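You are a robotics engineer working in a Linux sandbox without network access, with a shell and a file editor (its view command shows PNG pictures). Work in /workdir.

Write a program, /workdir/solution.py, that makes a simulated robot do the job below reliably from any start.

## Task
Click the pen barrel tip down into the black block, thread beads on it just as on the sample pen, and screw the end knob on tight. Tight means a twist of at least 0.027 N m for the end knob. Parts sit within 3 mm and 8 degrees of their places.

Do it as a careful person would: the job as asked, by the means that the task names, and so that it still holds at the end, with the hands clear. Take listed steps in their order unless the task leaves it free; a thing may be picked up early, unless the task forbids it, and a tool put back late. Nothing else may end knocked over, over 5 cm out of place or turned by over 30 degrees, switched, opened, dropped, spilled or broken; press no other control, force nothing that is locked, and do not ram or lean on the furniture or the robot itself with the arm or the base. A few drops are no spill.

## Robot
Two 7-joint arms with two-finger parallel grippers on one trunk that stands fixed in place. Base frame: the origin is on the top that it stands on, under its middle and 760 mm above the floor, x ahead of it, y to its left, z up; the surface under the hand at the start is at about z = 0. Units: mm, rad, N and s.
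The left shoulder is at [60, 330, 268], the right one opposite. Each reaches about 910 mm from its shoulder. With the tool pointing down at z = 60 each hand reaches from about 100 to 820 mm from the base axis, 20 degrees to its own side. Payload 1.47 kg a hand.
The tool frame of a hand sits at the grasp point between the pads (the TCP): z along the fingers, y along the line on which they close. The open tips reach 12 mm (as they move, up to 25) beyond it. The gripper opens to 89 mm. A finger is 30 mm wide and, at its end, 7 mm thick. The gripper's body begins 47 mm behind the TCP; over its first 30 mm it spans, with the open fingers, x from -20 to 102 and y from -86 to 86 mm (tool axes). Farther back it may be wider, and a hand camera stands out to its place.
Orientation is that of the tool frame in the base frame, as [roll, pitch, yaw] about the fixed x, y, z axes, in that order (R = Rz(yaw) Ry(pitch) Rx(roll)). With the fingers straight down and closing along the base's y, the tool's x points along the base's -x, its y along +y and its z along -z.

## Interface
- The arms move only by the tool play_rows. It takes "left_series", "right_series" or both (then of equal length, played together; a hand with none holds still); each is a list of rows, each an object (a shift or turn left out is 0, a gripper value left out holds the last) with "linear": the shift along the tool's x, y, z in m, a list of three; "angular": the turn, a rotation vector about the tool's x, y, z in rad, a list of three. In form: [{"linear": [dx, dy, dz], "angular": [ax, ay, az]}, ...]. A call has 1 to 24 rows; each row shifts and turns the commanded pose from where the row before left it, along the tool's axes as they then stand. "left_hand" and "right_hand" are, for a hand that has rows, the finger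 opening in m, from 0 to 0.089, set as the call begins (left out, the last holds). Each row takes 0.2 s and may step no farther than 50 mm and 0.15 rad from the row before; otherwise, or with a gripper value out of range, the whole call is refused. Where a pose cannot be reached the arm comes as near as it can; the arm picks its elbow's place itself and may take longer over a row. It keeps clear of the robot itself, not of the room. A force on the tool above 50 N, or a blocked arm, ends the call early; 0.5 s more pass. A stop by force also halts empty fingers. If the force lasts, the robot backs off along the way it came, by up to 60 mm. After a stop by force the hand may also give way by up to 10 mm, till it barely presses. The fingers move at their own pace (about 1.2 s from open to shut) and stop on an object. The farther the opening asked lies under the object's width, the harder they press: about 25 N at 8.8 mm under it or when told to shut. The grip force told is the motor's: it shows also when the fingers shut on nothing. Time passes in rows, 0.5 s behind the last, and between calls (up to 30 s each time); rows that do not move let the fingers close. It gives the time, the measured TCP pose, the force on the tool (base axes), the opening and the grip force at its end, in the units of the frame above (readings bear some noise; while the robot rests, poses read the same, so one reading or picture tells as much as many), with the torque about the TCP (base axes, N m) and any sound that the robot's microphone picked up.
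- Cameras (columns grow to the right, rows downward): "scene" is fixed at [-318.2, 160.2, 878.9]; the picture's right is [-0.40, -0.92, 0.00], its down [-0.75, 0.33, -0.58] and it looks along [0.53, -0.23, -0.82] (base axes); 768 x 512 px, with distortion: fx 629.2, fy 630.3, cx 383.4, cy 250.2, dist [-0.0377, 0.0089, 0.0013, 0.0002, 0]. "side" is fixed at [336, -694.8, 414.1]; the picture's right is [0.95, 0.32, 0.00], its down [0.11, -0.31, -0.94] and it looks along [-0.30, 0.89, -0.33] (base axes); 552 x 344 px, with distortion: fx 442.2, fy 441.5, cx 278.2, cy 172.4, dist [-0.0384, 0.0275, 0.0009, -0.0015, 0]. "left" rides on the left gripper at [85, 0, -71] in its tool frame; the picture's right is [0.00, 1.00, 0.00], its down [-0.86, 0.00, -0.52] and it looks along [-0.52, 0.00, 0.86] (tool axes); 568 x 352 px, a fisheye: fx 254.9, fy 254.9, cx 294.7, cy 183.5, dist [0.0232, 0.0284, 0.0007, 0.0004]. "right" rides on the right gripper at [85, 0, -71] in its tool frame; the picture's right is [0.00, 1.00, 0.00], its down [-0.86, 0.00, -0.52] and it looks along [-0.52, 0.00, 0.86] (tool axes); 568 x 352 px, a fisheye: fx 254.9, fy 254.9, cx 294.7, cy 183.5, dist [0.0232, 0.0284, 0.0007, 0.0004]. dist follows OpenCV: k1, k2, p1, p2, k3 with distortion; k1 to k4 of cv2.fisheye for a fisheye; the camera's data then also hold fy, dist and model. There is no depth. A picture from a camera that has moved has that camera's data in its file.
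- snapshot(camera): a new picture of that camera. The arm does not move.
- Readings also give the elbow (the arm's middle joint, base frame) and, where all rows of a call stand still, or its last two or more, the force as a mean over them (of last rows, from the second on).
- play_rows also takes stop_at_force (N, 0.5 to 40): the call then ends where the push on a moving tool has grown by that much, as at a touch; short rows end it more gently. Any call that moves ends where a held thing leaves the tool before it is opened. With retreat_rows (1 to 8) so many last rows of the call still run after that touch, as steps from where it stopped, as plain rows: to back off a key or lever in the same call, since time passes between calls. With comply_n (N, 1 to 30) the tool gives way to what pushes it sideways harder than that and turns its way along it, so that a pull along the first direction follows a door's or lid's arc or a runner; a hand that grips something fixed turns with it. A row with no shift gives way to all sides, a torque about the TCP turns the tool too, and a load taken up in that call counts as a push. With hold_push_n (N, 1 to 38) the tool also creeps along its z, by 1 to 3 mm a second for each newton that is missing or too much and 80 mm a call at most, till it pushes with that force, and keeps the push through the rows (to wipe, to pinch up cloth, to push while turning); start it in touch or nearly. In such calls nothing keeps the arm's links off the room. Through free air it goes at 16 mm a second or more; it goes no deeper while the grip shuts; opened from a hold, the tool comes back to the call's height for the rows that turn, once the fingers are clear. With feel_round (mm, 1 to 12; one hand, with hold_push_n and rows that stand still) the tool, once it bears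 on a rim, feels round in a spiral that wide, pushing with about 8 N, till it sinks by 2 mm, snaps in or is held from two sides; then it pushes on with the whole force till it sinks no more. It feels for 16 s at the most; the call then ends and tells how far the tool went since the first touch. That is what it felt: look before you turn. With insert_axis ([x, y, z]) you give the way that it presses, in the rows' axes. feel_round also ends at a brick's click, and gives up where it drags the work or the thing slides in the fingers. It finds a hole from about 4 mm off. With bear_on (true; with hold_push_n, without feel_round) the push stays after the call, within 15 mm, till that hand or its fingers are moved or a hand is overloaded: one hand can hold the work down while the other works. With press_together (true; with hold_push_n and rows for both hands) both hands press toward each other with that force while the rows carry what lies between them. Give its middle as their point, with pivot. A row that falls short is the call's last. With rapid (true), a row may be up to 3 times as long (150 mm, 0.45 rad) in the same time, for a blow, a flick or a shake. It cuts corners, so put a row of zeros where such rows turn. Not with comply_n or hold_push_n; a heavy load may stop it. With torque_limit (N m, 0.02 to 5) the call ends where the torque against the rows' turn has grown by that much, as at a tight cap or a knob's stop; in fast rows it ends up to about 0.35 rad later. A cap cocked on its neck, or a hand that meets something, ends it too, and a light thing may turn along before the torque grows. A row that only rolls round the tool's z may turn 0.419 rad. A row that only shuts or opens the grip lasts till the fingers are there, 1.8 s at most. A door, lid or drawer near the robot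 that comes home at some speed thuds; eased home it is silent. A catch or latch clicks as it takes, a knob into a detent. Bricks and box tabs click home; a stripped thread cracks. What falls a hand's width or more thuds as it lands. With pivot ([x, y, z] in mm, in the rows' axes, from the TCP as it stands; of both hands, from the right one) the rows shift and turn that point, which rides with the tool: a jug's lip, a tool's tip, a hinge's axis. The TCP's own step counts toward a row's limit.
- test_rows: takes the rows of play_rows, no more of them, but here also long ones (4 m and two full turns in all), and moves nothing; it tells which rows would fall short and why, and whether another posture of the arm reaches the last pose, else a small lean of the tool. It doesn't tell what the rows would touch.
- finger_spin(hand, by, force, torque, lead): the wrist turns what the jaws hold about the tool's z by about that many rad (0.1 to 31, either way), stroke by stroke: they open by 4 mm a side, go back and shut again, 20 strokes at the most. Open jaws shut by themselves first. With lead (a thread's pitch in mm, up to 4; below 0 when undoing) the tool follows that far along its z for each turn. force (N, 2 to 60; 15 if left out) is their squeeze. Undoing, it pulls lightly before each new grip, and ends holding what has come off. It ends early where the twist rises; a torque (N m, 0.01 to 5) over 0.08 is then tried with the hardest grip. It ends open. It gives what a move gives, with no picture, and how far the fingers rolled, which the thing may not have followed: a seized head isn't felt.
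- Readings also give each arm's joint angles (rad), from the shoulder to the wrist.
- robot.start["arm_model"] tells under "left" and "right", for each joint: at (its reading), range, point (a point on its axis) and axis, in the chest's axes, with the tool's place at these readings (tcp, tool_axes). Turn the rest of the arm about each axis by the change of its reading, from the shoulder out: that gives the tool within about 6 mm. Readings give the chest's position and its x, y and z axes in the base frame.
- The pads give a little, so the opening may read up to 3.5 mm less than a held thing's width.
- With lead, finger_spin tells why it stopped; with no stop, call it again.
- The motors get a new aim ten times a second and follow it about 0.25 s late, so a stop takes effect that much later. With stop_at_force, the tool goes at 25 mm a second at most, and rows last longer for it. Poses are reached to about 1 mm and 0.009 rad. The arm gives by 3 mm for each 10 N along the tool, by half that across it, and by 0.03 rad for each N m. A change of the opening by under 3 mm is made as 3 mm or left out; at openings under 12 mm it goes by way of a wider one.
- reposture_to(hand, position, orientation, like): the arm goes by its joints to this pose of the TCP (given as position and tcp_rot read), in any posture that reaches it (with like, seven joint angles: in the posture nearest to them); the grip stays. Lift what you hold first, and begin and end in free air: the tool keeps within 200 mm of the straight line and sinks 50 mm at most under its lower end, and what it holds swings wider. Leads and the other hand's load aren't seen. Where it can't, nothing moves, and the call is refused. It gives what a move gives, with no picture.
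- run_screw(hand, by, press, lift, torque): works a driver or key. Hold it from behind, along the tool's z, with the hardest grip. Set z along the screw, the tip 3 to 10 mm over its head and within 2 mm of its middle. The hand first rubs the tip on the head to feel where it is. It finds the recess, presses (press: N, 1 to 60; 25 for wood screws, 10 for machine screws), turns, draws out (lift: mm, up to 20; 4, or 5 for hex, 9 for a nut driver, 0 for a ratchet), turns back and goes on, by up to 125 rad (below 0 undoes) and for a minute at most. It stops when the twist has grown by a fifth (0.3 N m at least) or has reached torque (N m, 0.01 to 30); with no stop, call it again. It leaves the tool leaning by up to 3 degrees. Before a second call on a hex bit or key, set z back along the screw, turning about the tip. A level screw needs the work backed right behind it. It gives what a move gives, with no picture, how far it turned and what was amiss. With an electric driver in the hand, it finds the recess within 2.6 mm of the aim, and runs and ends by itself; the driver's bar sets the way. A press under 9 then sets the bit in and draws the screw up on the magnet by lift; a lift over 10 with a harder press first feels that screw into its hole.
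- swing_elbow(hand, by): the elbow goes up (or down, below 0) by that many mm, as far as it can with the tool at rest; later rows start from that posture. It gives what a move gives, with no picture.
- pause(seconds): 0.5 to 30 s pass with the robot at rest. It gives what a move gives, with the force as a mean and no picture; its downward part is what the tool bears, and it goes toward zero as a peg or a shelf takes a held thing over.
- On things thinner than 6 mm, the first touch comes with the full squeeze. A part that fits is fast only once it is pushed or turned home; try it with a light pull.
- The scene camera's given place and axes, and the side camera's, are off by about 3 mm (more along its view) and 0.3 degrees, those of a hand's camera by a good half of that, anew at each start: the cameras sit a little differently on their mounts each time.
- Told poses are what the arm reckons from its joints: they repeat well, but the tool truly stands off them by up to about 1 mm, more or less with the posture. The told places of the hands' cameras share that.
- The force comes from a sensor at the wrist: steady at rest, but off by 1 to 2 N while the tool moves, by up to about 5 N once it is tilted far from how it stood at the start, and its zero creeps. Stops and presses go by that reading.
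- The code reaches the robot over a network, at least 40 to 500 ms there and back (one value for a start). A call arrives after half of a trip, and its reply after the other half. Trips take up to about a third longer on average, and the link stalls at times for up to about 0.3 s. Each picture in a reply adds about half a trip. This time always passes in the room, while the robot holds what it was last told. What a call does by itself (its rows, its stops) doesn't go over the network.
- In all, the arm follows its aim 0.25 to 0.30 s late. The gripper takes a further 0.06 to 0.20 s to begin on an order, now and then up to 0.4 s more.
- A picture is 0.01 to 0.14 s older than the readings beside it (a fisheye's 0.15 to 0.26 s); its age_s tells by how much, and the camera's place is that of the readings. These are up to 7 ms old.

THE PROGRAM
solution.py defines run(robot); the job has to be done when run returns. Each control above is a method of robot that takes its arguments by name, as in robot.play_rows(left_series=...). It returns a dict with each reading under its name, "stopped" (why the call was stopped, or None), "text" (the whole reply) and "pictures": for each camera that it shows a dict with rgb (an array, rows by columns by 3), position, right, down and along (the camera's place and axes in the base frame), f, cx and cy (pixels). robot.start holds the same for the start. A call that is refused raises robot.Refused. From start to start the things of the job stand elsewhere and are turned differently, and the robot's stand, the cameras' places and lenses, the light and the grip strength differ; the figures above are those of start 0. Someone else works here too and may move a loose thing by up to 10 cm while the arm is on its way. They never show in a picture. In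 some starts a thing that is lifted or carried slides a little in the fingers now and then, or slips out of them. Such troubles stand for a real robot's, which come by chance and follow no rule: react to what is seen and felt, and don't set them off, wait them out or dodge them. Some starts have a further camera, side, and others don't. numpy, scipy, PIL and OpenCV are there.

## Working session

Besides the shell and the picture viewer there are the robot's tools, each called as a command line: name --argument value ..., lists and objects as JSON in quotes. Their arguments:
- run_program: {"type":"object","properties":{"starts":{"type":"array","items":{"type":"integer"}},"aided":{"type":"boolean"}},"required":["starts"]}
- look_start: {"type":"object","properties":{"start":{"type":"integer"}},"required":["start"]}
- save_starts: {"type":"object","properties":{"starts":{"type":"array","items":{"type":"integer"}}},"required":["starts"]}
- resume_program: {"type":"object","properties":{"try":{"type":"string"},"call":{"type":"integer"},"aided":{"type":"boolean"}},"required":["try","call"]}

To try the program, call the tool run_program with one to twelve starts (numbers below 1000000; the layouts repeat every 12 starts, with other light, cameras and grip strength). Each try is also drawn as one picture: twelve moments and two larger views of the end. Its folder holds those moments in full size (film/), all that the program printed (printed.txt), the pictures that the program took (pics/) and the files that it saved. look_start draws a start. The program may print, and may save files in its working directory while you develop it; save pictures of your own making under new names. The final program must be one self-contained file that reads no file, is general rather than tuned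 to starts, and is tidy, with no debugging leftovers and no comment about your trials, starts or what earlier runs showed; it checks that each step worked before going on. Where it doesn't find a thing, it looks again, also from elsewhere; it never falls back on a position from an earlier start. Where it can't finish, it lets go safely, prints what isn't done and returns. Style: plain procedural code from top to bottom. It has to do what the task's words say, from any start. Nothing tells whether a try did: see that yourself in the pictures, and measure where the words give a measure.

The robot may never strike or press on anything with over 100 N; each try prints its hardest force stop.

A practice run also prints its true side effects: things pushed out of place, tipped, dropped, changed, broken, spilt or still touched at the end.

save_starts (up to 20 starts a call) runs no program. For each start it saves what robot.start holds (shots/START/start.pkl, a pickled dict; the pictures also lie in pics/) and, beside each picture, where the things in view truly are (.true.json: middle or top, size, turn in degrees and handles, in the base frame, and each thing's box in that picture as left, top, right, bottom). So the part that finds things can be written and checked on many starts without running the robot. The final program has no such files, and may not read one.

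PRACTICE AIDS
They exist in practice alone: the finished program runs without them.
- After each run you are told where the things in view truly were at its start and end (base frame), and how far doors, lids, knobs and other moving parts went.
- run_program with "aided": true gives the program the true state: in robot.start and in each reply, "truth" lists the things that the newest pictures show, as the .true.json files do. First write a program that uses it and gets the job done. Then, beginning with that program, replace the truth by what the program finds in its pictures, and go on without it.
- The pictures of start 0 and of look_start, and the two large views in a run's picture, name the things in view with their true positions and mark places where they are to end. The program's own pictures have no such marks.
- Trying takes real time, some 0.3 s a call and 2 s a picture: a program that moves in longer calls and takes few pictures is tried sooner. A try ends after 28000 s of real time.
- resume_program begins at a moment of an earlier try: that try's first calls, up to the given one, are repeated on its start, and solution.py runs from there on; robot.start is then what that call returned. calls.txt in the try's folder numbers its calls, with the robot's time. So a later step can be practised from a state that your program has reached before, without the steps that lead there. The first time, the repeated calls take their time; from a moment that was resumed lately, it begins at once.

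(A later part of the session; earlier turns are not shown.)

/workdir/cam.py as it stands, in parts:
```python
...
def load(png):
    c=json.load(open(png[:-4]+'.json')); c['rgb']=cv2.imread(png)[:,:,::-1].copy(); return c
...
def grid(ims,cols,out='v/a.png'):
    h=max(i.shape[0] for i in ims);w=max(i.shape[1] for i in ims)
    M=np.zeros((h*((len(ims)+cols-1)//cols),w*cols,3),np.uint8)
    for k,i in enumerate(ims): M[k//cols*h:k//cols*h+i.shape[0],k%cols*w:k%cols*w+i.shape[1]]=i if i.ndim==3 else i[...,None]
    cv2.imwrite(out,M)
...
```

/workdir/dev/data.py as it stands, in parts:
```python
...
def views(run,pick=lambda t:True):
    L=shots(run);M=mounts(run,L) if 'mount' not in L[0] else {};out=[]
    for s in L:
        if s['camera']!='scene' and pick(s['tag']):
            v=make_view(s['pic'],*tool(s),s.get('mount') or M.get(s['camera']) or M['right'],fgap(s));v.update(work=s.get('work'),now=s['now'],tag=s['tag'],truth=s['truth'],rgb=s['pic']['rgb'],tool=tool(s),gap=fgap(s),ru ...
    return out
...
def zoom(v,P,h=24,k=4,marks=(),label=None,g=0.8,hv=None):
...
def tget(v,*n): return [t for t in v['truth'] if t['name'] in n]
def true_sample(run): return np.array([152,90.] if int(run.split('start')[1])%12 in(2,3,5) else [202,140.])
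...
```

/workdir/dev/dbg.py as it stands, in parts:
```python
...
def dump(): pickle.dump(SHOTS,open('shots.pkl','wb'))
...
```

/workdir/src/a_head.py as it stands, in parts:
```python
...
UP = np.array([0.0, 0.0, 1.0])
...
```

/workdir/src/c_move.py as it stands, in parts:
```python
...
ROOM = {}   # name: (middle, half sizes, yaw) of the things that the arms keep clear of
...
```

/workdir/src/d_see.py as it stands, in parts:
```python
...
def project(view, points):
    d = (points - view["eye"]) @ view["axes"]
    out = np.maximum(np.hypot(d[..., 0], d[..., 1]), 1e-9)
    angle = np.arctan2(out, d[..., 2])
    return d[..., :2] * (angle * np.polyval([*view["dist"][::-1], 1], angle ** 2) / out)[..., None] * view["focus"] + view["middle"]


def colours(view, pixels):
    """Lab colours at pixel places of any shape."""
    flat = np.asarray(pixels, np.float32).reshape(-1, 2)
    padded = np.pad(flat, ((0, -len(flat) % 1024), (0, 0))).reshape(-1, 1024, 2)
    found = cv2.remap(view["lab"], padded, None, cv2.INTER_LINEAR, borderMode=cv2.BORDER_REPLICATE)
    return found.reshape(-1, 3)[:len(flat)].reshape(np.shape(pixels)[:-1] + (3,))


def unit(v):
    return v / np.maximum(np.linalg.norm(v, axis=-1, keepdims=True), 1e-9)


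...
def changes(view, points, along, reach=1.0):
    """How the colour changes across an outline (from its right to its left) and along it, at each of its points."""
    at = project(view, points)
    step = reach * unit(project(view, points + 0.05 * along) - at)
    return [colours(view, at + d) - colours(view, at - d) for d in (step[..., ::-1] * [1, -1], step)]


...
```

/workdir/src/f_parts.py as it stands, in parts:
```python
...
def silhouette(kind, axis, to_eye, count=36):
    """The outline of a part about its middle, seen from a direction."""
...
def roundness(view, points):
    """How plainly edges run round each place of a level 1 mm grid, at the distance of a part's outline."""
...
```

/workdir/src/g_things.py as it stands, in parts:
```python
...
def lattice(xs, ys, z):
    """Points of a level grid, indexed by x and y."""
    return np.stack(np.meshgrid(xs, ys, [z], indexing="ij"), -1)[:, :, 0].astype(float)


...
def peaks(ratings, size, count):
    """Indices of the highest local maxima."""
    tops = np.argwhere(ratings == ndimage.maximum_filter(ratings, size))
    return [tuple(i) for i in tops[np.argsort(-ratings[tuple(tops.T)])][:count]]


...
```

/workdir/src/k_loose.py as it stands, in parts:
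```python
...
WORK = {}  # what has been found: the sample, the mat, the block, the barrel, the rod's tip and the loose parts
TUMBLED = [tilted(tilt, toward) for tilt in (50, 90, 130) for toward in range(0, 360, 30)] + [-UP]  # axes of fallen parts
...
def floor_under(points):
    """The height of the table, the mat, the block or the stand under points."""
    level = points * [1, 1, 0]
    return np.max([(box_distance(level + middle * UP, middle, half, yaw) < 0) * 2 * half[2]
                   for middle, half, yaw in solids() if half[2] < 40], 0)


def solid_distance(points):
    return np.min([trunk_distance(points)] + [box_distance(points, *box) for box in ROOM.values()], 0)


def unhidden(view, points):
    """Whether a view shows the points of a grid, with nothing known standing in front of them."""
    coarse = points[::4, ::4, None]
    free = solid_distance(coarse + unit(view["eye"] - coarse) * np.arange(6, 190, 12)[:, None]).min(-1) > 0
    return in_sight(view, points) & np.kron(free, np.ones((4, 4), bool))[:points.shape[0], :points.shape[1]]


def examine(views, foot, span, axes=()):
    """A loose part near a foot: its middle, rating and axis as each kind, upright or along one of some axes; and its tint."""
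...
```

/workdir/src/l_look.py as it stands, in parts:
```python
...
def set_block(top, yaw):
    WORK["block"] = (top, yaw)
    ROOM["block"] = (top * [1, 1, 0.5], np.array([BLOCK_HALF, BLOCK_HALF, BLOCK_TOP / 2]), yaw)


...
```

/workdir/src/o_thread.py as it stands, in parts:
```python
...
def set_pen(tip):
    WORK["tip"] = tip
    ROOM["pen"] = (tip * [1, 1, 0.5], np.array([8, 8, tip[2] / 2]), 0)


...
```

View /workdir/v/a.png

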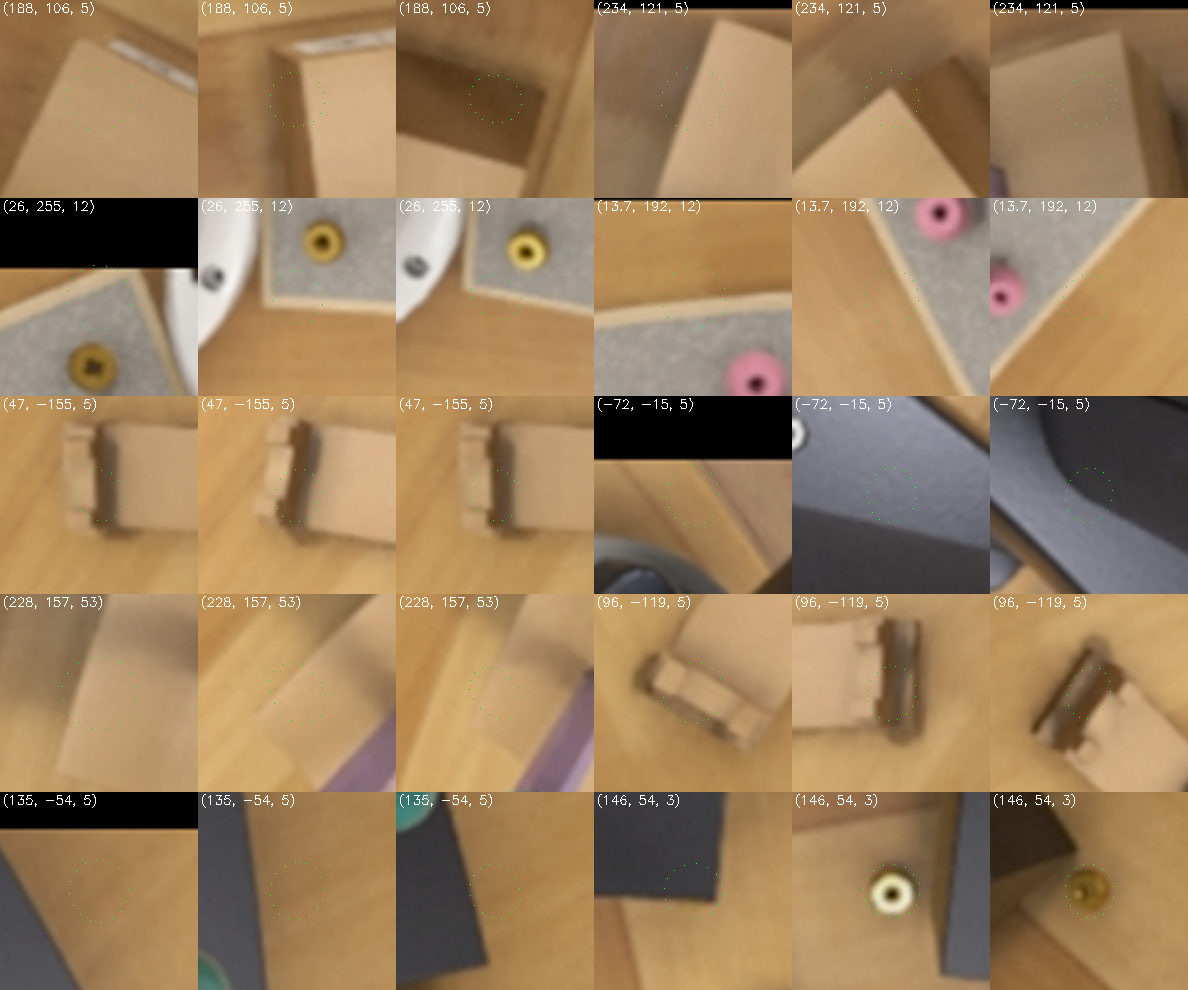

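```bash
cd /workdir && cat > v/t3.py <<'E'
exec(open('/workdir/dev/data.py').read())
K={'round bead':'round','spacer bead':'spacer','end knob':'knob'}
def areas():
    for run in ('029_start140','029_start141','029_start142','029_start145'):
        V=views(run,lambda t:t=='wide')
        yield run,V[:3],V,np.array([120,110.]);yield run,V[3:6],V,np.array([130,-10.])
    for run in ('030_start156','030_start158','030_start167'):
        V=views(run,lambda t:t=='survey');G=[]
        for v in V:
            slant=np.degrees(np.arccos(-(v['tool'][1]@[-np.sin(np.radians(13)),0,np.cos(np.radians(13))])[2]))
            aim=v['eye']+(v['tool'][1]@[-np.sin(np.radians(13)),0,np.cos(np.radians(13))])*240
            if G and np.linalg.norm((G[-1][1]-aim)[:2])<25 and len(G[-1][0])<3 and slant>10: G[-1][0].append(v)
            else: G.append(([v],aim))
        for k,(g,aim) in enumerate(G):
            if len(G)<5 or k%3==0: yield run,g,g,aim[:2]
def setup(run,V):
    w=V[0]['work'];ROOM.clear();WORK.clear()
    WORK.update(mat=w['mat'],misses=[],standing=[]);set_block(*w['block'])
    if 'tip' in w: set_pen(w['tip'])
    foot=np.array([*true_sample(run),0.]);ROOM["sample"] = (foot + 95 * UP, np.array([8, 8, 95]), 0);ROOM["stand"] = (foot + 24 * UP, np.array([32, 32, 24]), 0)
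def true_parts(allV):
    return list({tuple(t['centre']):t for v in allV for t in tget(v,*K) if t['centre'][2]<100}.values())
if __name__=='__main__':
    half=int(sys.argv[1]);out=[]
    for n,(run,V,allV,mid) in enumerate(areas()):
        if n%2!=half: continue
        setup(run,V);T=true_parts(allV)
        ratings=0
        for height in (3,7):
            points = lattice(mid[0] + np.arange(-140, 140), mid[1] + np.arange(-140, 140), height)
            points[..., 2] += floor_under(points)
            sights = [unhidden(view, points) for view in V]
            total = sum(roundness(view, points) * sight for view, sight in zip(V, sights))
            ratings = np.maximum(ratings, total / np.maximum(sum(sights), 1.5))
        ratings *= solid_distance(points) > 4
        for i in peaks(ratings,13,26):
            see=[k for k,s in enumerate(sights) if s[i]];foot=points[i]-7*UP
            if not see or ratings[i]<0.4: continue
            S=[V[k] for k in see]
            t=min(T,key=lambda t:np.linalg.norm((t['centre']-foot)[:2]),default=None)
            if t is not None and np.linalg.norm((t['centre']-foot)[:2])>7: t=None
            up=examine(S,foot,3);tum=examine(S,foot,3,TUMBLED) if t is None or t['tilt']>5 or foot[2]!=6 else None
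            out.append(dict(n=n,see=see,foot=foot,round=ratings[i],true=t,up=up,tum=tum))
        print(n,run,len(V),len(out),flush=True)
    pickle.dump(out,open(f'/workdir/v/cand{half}.pkl','wb'))
E
(OMP_NUM_THREADS=1 python3 v/t3.py 0 > v/o0.txt 2>&1 &); OMP_NUM_THREADS=1 python3 v/t3.py 1 > v/o1.txt 2>&1; sleep 20; tail -n3 v/o0.txt v/o1.txt
```

```text
==> v/o0.txt <==
26 030_start156 1 241
28 030_start158 3 260
30 030_start167 3 280

==> v/o1.txt <==
27 030_start156 3 275
29 030_start158 3 287
31 030_start167 3 302
```

```bash
cd /workdir && cat > v/t4.py <<'E'
__name__='x'
exec(open('/workdir/v/t3.py').read())
A=list(areas());C=pickle.load(open('v/cand0.pkl','rb'))+pickle.load(open('v/cand1.pkl','rb'))
def feats(S,kind,middle,axis):
    R=[]
    for view in S:
        to_eye=unit(view['eye']-middle);pts,along=silhouette(kind,axis,to_eye)
        across,lengthwise=(np.sqrt(np.linalg.norm(c,axis=-1)) for c in changes(view,middle+pts,along,1.0))
        e=ndimage.uniform_filter1d(across-lengthwise,5,mode='wrap');a=ndimage.uniform_filter1d(across,5,mode='wrap')
        out=unit(np.cross(along,to_eye));out*=np.sign((out*pts).sum())
        ins=colours(view,project(view,middle+pts-1.5*out));ou=colours(view,project(view,middle+pts+2.5*out));far=colours(view,project(view,middle+pts+5*out))
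        io=ndimage.uniform_filter1d(np.sqrt(np.linalg.norm(ins-ou,axis=-1)),5,mode='wrap')
        of=ndimage.uniform_filter1d(np.sqrt(np.linalg.norm(far-ou,axis=-1)),5,mode='wrap')
        R.append([np.percentile(e,10),np.percentile(e,25),np.percentile(e,50),np.percentile(a,10),np.percentile(a,25),np.percentile(io,10),np.percentile(io,25),np.percentile(io-of,25),np.percentile(io-of,50)])
    return np.array(R)
names='rating round nviews e10 e25 e50 a10 a25 io10 io25 iof25 iof50'.split()
rows=[]
for c in C:
    run,V,_,_=A[c['n']];S=[V[k] for k in c['see']];p=c['tum'] or c['up']
    kind=max(p['fits'],key=lambda k:p['fits'][k][1])
    if c['true']: kind=K[c['true']['name']]
    m,r,ax=p['fits'][kind];c['F']=feats(S,kind,m,ax);c['kind']=kind;c['r']=r
    rows.append([r,c['round'],len(S),*c['F'].mean(0)])
X=np.array(rows);lab=np.array([0 if not c['true'] else 2 if c['true']['tilt']>5 or c['foot'][2]!=6 else 3 if c['kind']=='knob' else 1 for c in C])
for l,n in ((0,'false'),(1,'mat bead'),(3,'knob'),(2,'fallen')):
    print(n,(lab==l).sum())
    for pc in ((50,90,97,100) if l==0 else (0,10,50)): print('  %3d'%pc,' '.join('%s %.2f'%(a,b) for a,b in zip(names,np.percentile(X[lab==l],pc,0))))
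for c,x,l in zip(C,X,lab):
    if l==2: print(c['kind'],c['true']['centre'],c['true']['tilt'],x,'up %.1f'%c['up']['fits'][c['kind']][1])
pickle.dump((C,X,lab),open('v/feat.pkl','wb'))
E
python3 v/t4.py
```

```text
false 347
   50 rating 0.94 round 0.54 nviews 2.00 e10 -0.33 e25 -0.00 e50 0.45 a10 1.21 a25 1.52 io10 1.48 io25 1.96 iof25 0.14 iof50 0.81
   90 rating 1.72 round 0.87 nviews 3.00 e10 0.02 e25 0.43 e50 1.27 a10 1.93 a25 2.59 io10 2.54 io25 3.41 iof25 0.92 iof50 1.96
   97 rating 2.28 round 1.11 nviews 3.00 e10 0.51 e25 1.06 e50 1.73 a10 3.02 a25 3.40 io10 3.88 io25 4.41 iof25 1.54 iof50 2.79
  100 rating 2.80 round 1.71 nviews 3.00 e10 1.84 e25 2.13 e50 2.47 a10 4.87 a25 5.11 io10 6.20 io25 6.40 iof25 3.53 iof50 4.76
mat bead 166
    0 rating 1.21 round 0.64 nviews 1.00 e10 -0.50 e25 0.05 e50 0.48 a10 1.44 a25 1.72 io10 1.78 io25 1.97 iof25 0.15 iof50 1.10
   10 rating 1.63 round 1.41 nviews 1.00 e10 0.28 e25 0.68 e50 1.20 a10 1.82 a25 2.14 io10 2.18 io25 2.51 iof25 0.88 iof50 1.59
   50 rating 2.43 round 2.22 nviews 3.00 e10 1.85 e25 2.16 e50 2.55 a10 3.43 a25 3.76 io10 4.47 io25 4.75 iof25 2.19 iof50 3.42
knob 22
    0 rating 0.67 round 0.52 nviews 1.00 e10 -0.48 e25 -0.12 e50 0.37 a10 1.22 a25 1.63 io10 1.57 io25 1.92 iof25 -0.22 iof50 0.34
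   10 rating 0.79 round 0.60 nviews 1.10 e10 -0.44 e25 -0.08 e50 0.45 a10 1.43 a25 1.70 io10 1.61 io25 2.02 iof25 -0.18 iof50 0.67
   50 rating 1.05 round 0.92 nviews 3.00 e10 -0.26 e25 0.14 e50 0.65 a10 1.55 a25 1.87 io10 1.91 io25 2.17 iof25 0.11 iof50 0.88
fallen 47
    0 rating 0.68 round 0.50 nviews 1.00 e10 -0.20 e25 -0.08 e50 0.52 a10 0.73 a25 0.88 io10 0.77 io25 0.90 iof25 0.07 iof50 0.82
   10 rating 1.04 round 0.64 nviews 1.00 e10 0.05 e25 0.47 e50 0.99 a10 1.94 a25 2.25 io10 2.45 io25 2.82 iof25 0.61 iof50 1.42
   50 rating 1.44 round 1.10 nviews 3.00 e10 0.64 e25 0.93 e50 1.38 a10 2.45 a25 2.70 io10 3.09 io25 3.39 iof25 1.30 iof50 2.00
spacer [107.0, 113.0, 5.0] 45 [1.22 1.16 3.   0.39 0.68 1.14 2.24 2.53 3.09 3.37 1.05 1.45] up 1.2
knob [139.0, 24.0, 54.0] 88 [ 1.55  1.1   3.   -0.17  0.78  2.11  2.58  3.67  3.57  4.77  2.25  3.67] up 1.6
spacer [66.0, 73.0, 6.0] 127 [1.6  0.86 3.   0.97 1.26 1.75 3.27 3.48 3.71 4.08 1.44 1.99] up 0.8
spacer [125.0, 25.0, 54.0] 90 [1.44 0.78 3.   0.56 0.98 1.96 2.45 3.11 3.1  4.17 1.65 3.01] up 0.7
round [131.0, 46.0, 6.0] 0 [1.95 1.87 3.   1.84 2.11 2.82 3.63 3.89 4.4  4.81 2.12 3.14] up 1.9
spacer [78.0, 26.0, 3.0] 0 [1.65 1.63 3.   1.03 1.23 1.6  2.71 3.   3.57 3.84 1.94 2.63] up 1.6
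round [162.0, 15.0, 54.0] 0 [2.   1.57 2.   1.79 2.12 2.42 3.82 3.92 4.69 4.95 3.43 3.69] up 2.0
round [142.0, 121.0, 7.0] 127 [1.33 1.52 3.   1.32 1.69 2.07 3.   3.21 3.8  4.04 1.71 2.47] up 1.3
knob [145.0, 88.0, 8.0] 129 [1.2  0.8  3.   0.14 0.41 0.92 1.9  2.18 2.35 2.66 0.63 1.36] up 0.7
round [75.0, 73.0, 6.0] 180 [2.21 2.17 3.   1.38 1.7  1.92 3.17 3.31 4.24 4.42 1.24 2.47] up 2.2
spacer [86.0, 13.0, 3.0] 180 [1.57 1.52 3.   0.64 0.93 1.38 2.13 2.28 2.6  2.87 1.34 2.4 ] up 1.6
spacer [122.0, 128.0, 3.0] 0 [1.55 1.51 3.   0.84 1.   1.31 2.37 2.45 2.85 2.97 1.02 1.49] up 1.6
knob [123.0, 83.0, 6.0] 88 [1.14 1.37 3.   0.69 0.87 1.28 2.27 2.7  3.03 3.58 1.31 2.09] up 1.1
round [121.0, 2.0, 54.0] 0 [0.68 0.5  3.   0.17 0.39 0.8  1.38 1.7  1.78 2.05 0.46 0.82] up 0.7
round [87.0, 113.0, 12.0] 180 [2.83 2.36 3.   2.09 2.28 2.43 3.58 3.78 4.64 4.76 1.87 3.48] up 2.8
round [163.0, 151.0, 6.0] 180 [2.51 2.18 3.   2.12 2.41 2.91 3.74 4.09 4.72 5.14 2.   3.17] up 2.5
round [134.0, 134.0, 14.0] 90 [2.69 1.88 3.   2.01 2.57 3.17 4.12 4.47 5.22 5.52 2.91 3.85] up 1.7
round [111.0, 66.0, 7.0] 90 [1.8  1.53 3.   1.02 1.55 2.12 2.62 3.26 3.6  4.23 1.7  2.73] up 1.4
spacer [146.0, 54.0, 3.0] 0 [0.99 0.74 2.   0.38 0.6  1.14 2.42 2.62 2.92 3.06 0.97 1.65] up 1.0
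spacer [146.0, 54.0, 3.0] 0 [1.11 0.86 2.   0.12 0.51 1.   2.26 2.46 2.82 3.01 0.88 1.78] up 1.1
spacer [146.0, 54.0, 3.0] 0 [ 0.87  0.75  3.   -0.06  0.63  1.18  1.87  2.45  2.33  2.93  1.03  1.77] up 0.9
spacer [146.0, 54.0, 3.0] 0 [1.38 0.66 1.   0.64 0.74 1.3  2.41 2.46 3.08 3.14 1.21 1.78] up 1.4
spacer [146.0, 54.0, 3.0] 0 [1.03 0.86 3.   0.5  0.72 1.25 2.41 2.66 2.85 3.17 1.28 1.99] up 1.0
spacer [146.0, 54.0, 3.0] 0 [1.59 0.87 1.   0.68 0.92 1.38 2.58 2.69 2.88 3.01 1.18 1.81] up 1.6
knob [139.0, 24.0, 54.0] 88 [1.92 1.28 2.   1.46 1.75 2.35 2.94 3.49 3.37 4.22 1.76 2.9 ] up 1.2
spacer [125.0, 25.0, 54.0] 90 [1.61 1.01 3.   0.75 1.01 1.7  2.42 2.7  3.27 3.83 2.01 2.72] up 0.9
spacer [66.0, 73.0, 6.0] 127 [1.86 0.73 1.   0.56 1.3  1.89 2.15 3.12 3.81 4.1  1.52 2.  ] up 1.2
spacer [107.0, 113.0, 5.0] 45 [ 1.24  0.67  1.   -0.1   0.32  1.08  2.84  3.04  3.63  3.78  1.3   1.93] up 1.2
spacer [78.0, 26.0, 3.0] 0 [3.05 2.72 2.   0.62 1.24 2.18 2.57 2.98 3.47 4.22 1.92 3.85] up 3.1
round [162.0, 15.0, 54.0] 0 [2.09 2.11 3.   1.88 2.15 2.36 3.15 3.41 4.58 4.9  2.88 3.95] up 2.1
round [131.0, 46.0, 6.0] 0 [1.88 2.01 3.   1.21 1.79 2.62 2.88 3.55 3.61 4.35 1.87 3.23] up 1.9
round [142.0, 121.0, 7.0] 127 [1.23 1.29 2.   1.14 1.47 1.76 2.8  3.21 3.32 3.63 1.22 1.7 ] up 1.2
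knob [145.0, 88.0, 8.0] 129 [1.23 0.95 3.   0.37 0.6  0.97 2.24 2.46 2.68 3.02 0.58 1.06] up 0.8
spacer [86.0, 13.0, 3.0] 180 [1.21 1.12 2.   0.51 0.69 1.18 2.18 2.33 2.61 2.86 1.13 1.68] up 1.2
spacer [122.0, 128.0, 3.0] 0 [1.71 1.12 2.   1.01 1.69 1.92 2.71 2.95 3.16 3.39 2.2  2.53] up 1.7
knob [123.0, 83.0, 6.0] 88 [1.04 0.89 3.   0.24 0.55 0.92 1.91 2.17 2.52 2.79 0.7  1.86] up 1.0
round [121.0, 2.0, 54.0] 0 [1.07 0.73 1.   0.72 0.82 1.01 1.96 2.2  1.75 2.22 0.07 0.94] up 1.1
round [87.0, 113.0, 12.0] 180 [2.43 1.97 2.   1.17 1.3  1.8  2.94 3.56 3.74 4.61 1.95 3.08] up 2.4
round [111.0, 66.0, 7.0] 90 [ 1.25  0.54  1.   -0.2  -0.08  0.52  0.73  0.88  0.77  0.9   0.13  1.36] up 1.3
spacer [146.0, 54.0, 3.0] 0 [2.97 2.04 2.   1.26 1.55 1.95 3.13 3.2  3.71 3.88 2.09 2.58] up 3.0
spacer [146.0, 54.0, 3.0] 0 [ 1.34  0.6   1.   -0.12  0.17  1.16  2.28  2.51  2.88  3.08  1.04  1.68] up 1.1
spacer [146.0, 54.0, 3.0] 0 [1.2  0.61 1.   0.47 0.81 1.14 2.22 2.43 2.55 2.85 1.3  1.73] up 1.2
spacer [146.0, 54.0, 3.0] 0 [0.98 0.81 3.   0.5  0.67 1.14 2.41 2.62 2.79 2.99 1.12 1.74] up 1.0
spacer [146.0, 54.0, 3.0] 0 [1.11 0.98 3.   0.6  0.77 1.37 2.45 2.63 2.89 3.14 1.02 1.64] up 1.1
spacer [146.0, 54.0, 3.0] 0 [1.17 1.   2.   0.5  0.75 1.23 2.41 2.58 3.07 3.2  0.96 1.64] up 1.2
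spacer [146.0, 54.0, 3.0] 0 [1.21 0.5  1.   0.33 0.66 1.09 2.36 2.55 2.72 2.89 1.05 2.02] up 1.2
spacer [146.0, 54.0, 3.0] 0 [3.6  1.9  1.   0.81 1.12 1.58 2.66 2.96 2.78 3.03 0.43 3.05] up 3.6
```

```bash
cd /workdir && cat > v/t5.py <<'E'
__name__='x'
exec(open('/workdir/v/t3.py').read())
A=list(areas());C,X,lab=pickle.load(open('v/feat.pkl','rb'))
s=(X[:,3]+X[:,4])/2
ims=[]
for i in sorted(np.flatnonzero(lab==0),key=lambda i:-s[i])[:42]:
    c=C[i];run,V,_,_=A[c['n']];p=c['tum'] or c['up'];m,r,ax=p['fits'][c['kind']];v=V[c['see'][0]]
    ims.append(zoom(v,m,26,3.3,marks=[m+silhouette(c['kind'],ax,unit(v['eye']-m))[0][::2]],label='%.1f r%.1f n%d %d,%d,%d'%(s[i],r,len(c['see']),*c['foot'])))
grid(ims,7)
for th in (0,0.1,0.2,0.3,0.4,0.5): print(th,[(round((s[lab==l]>th).mean(),2)) for l in (0,1,3,2)])
E
python3 v/t5.py
```

```text
0 [np.float64(0.22), np.float64(0.99), np.float64(0.45), np.float64(0.98)]
0.1 [np.float64(0.12), np.float64(0.99), np.float64(0.32), np.float64(0.96)]
0.2 [np.float64(0.09), np.float64(0.98), np.float64(0.18), np.float64(0.94)]
0.3 [np.float64(0.07), np.float64(0.96), np.float64(0.09), np.float64(0.87)]
0.4 [np.float64(0.06), np.float64(0.95), np.float64(0.05), np.float64(0.81)]
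0.5 [np.float64(0.05), np.float64(0.89), np.float64(0.05), np.float64(0.74)]
```

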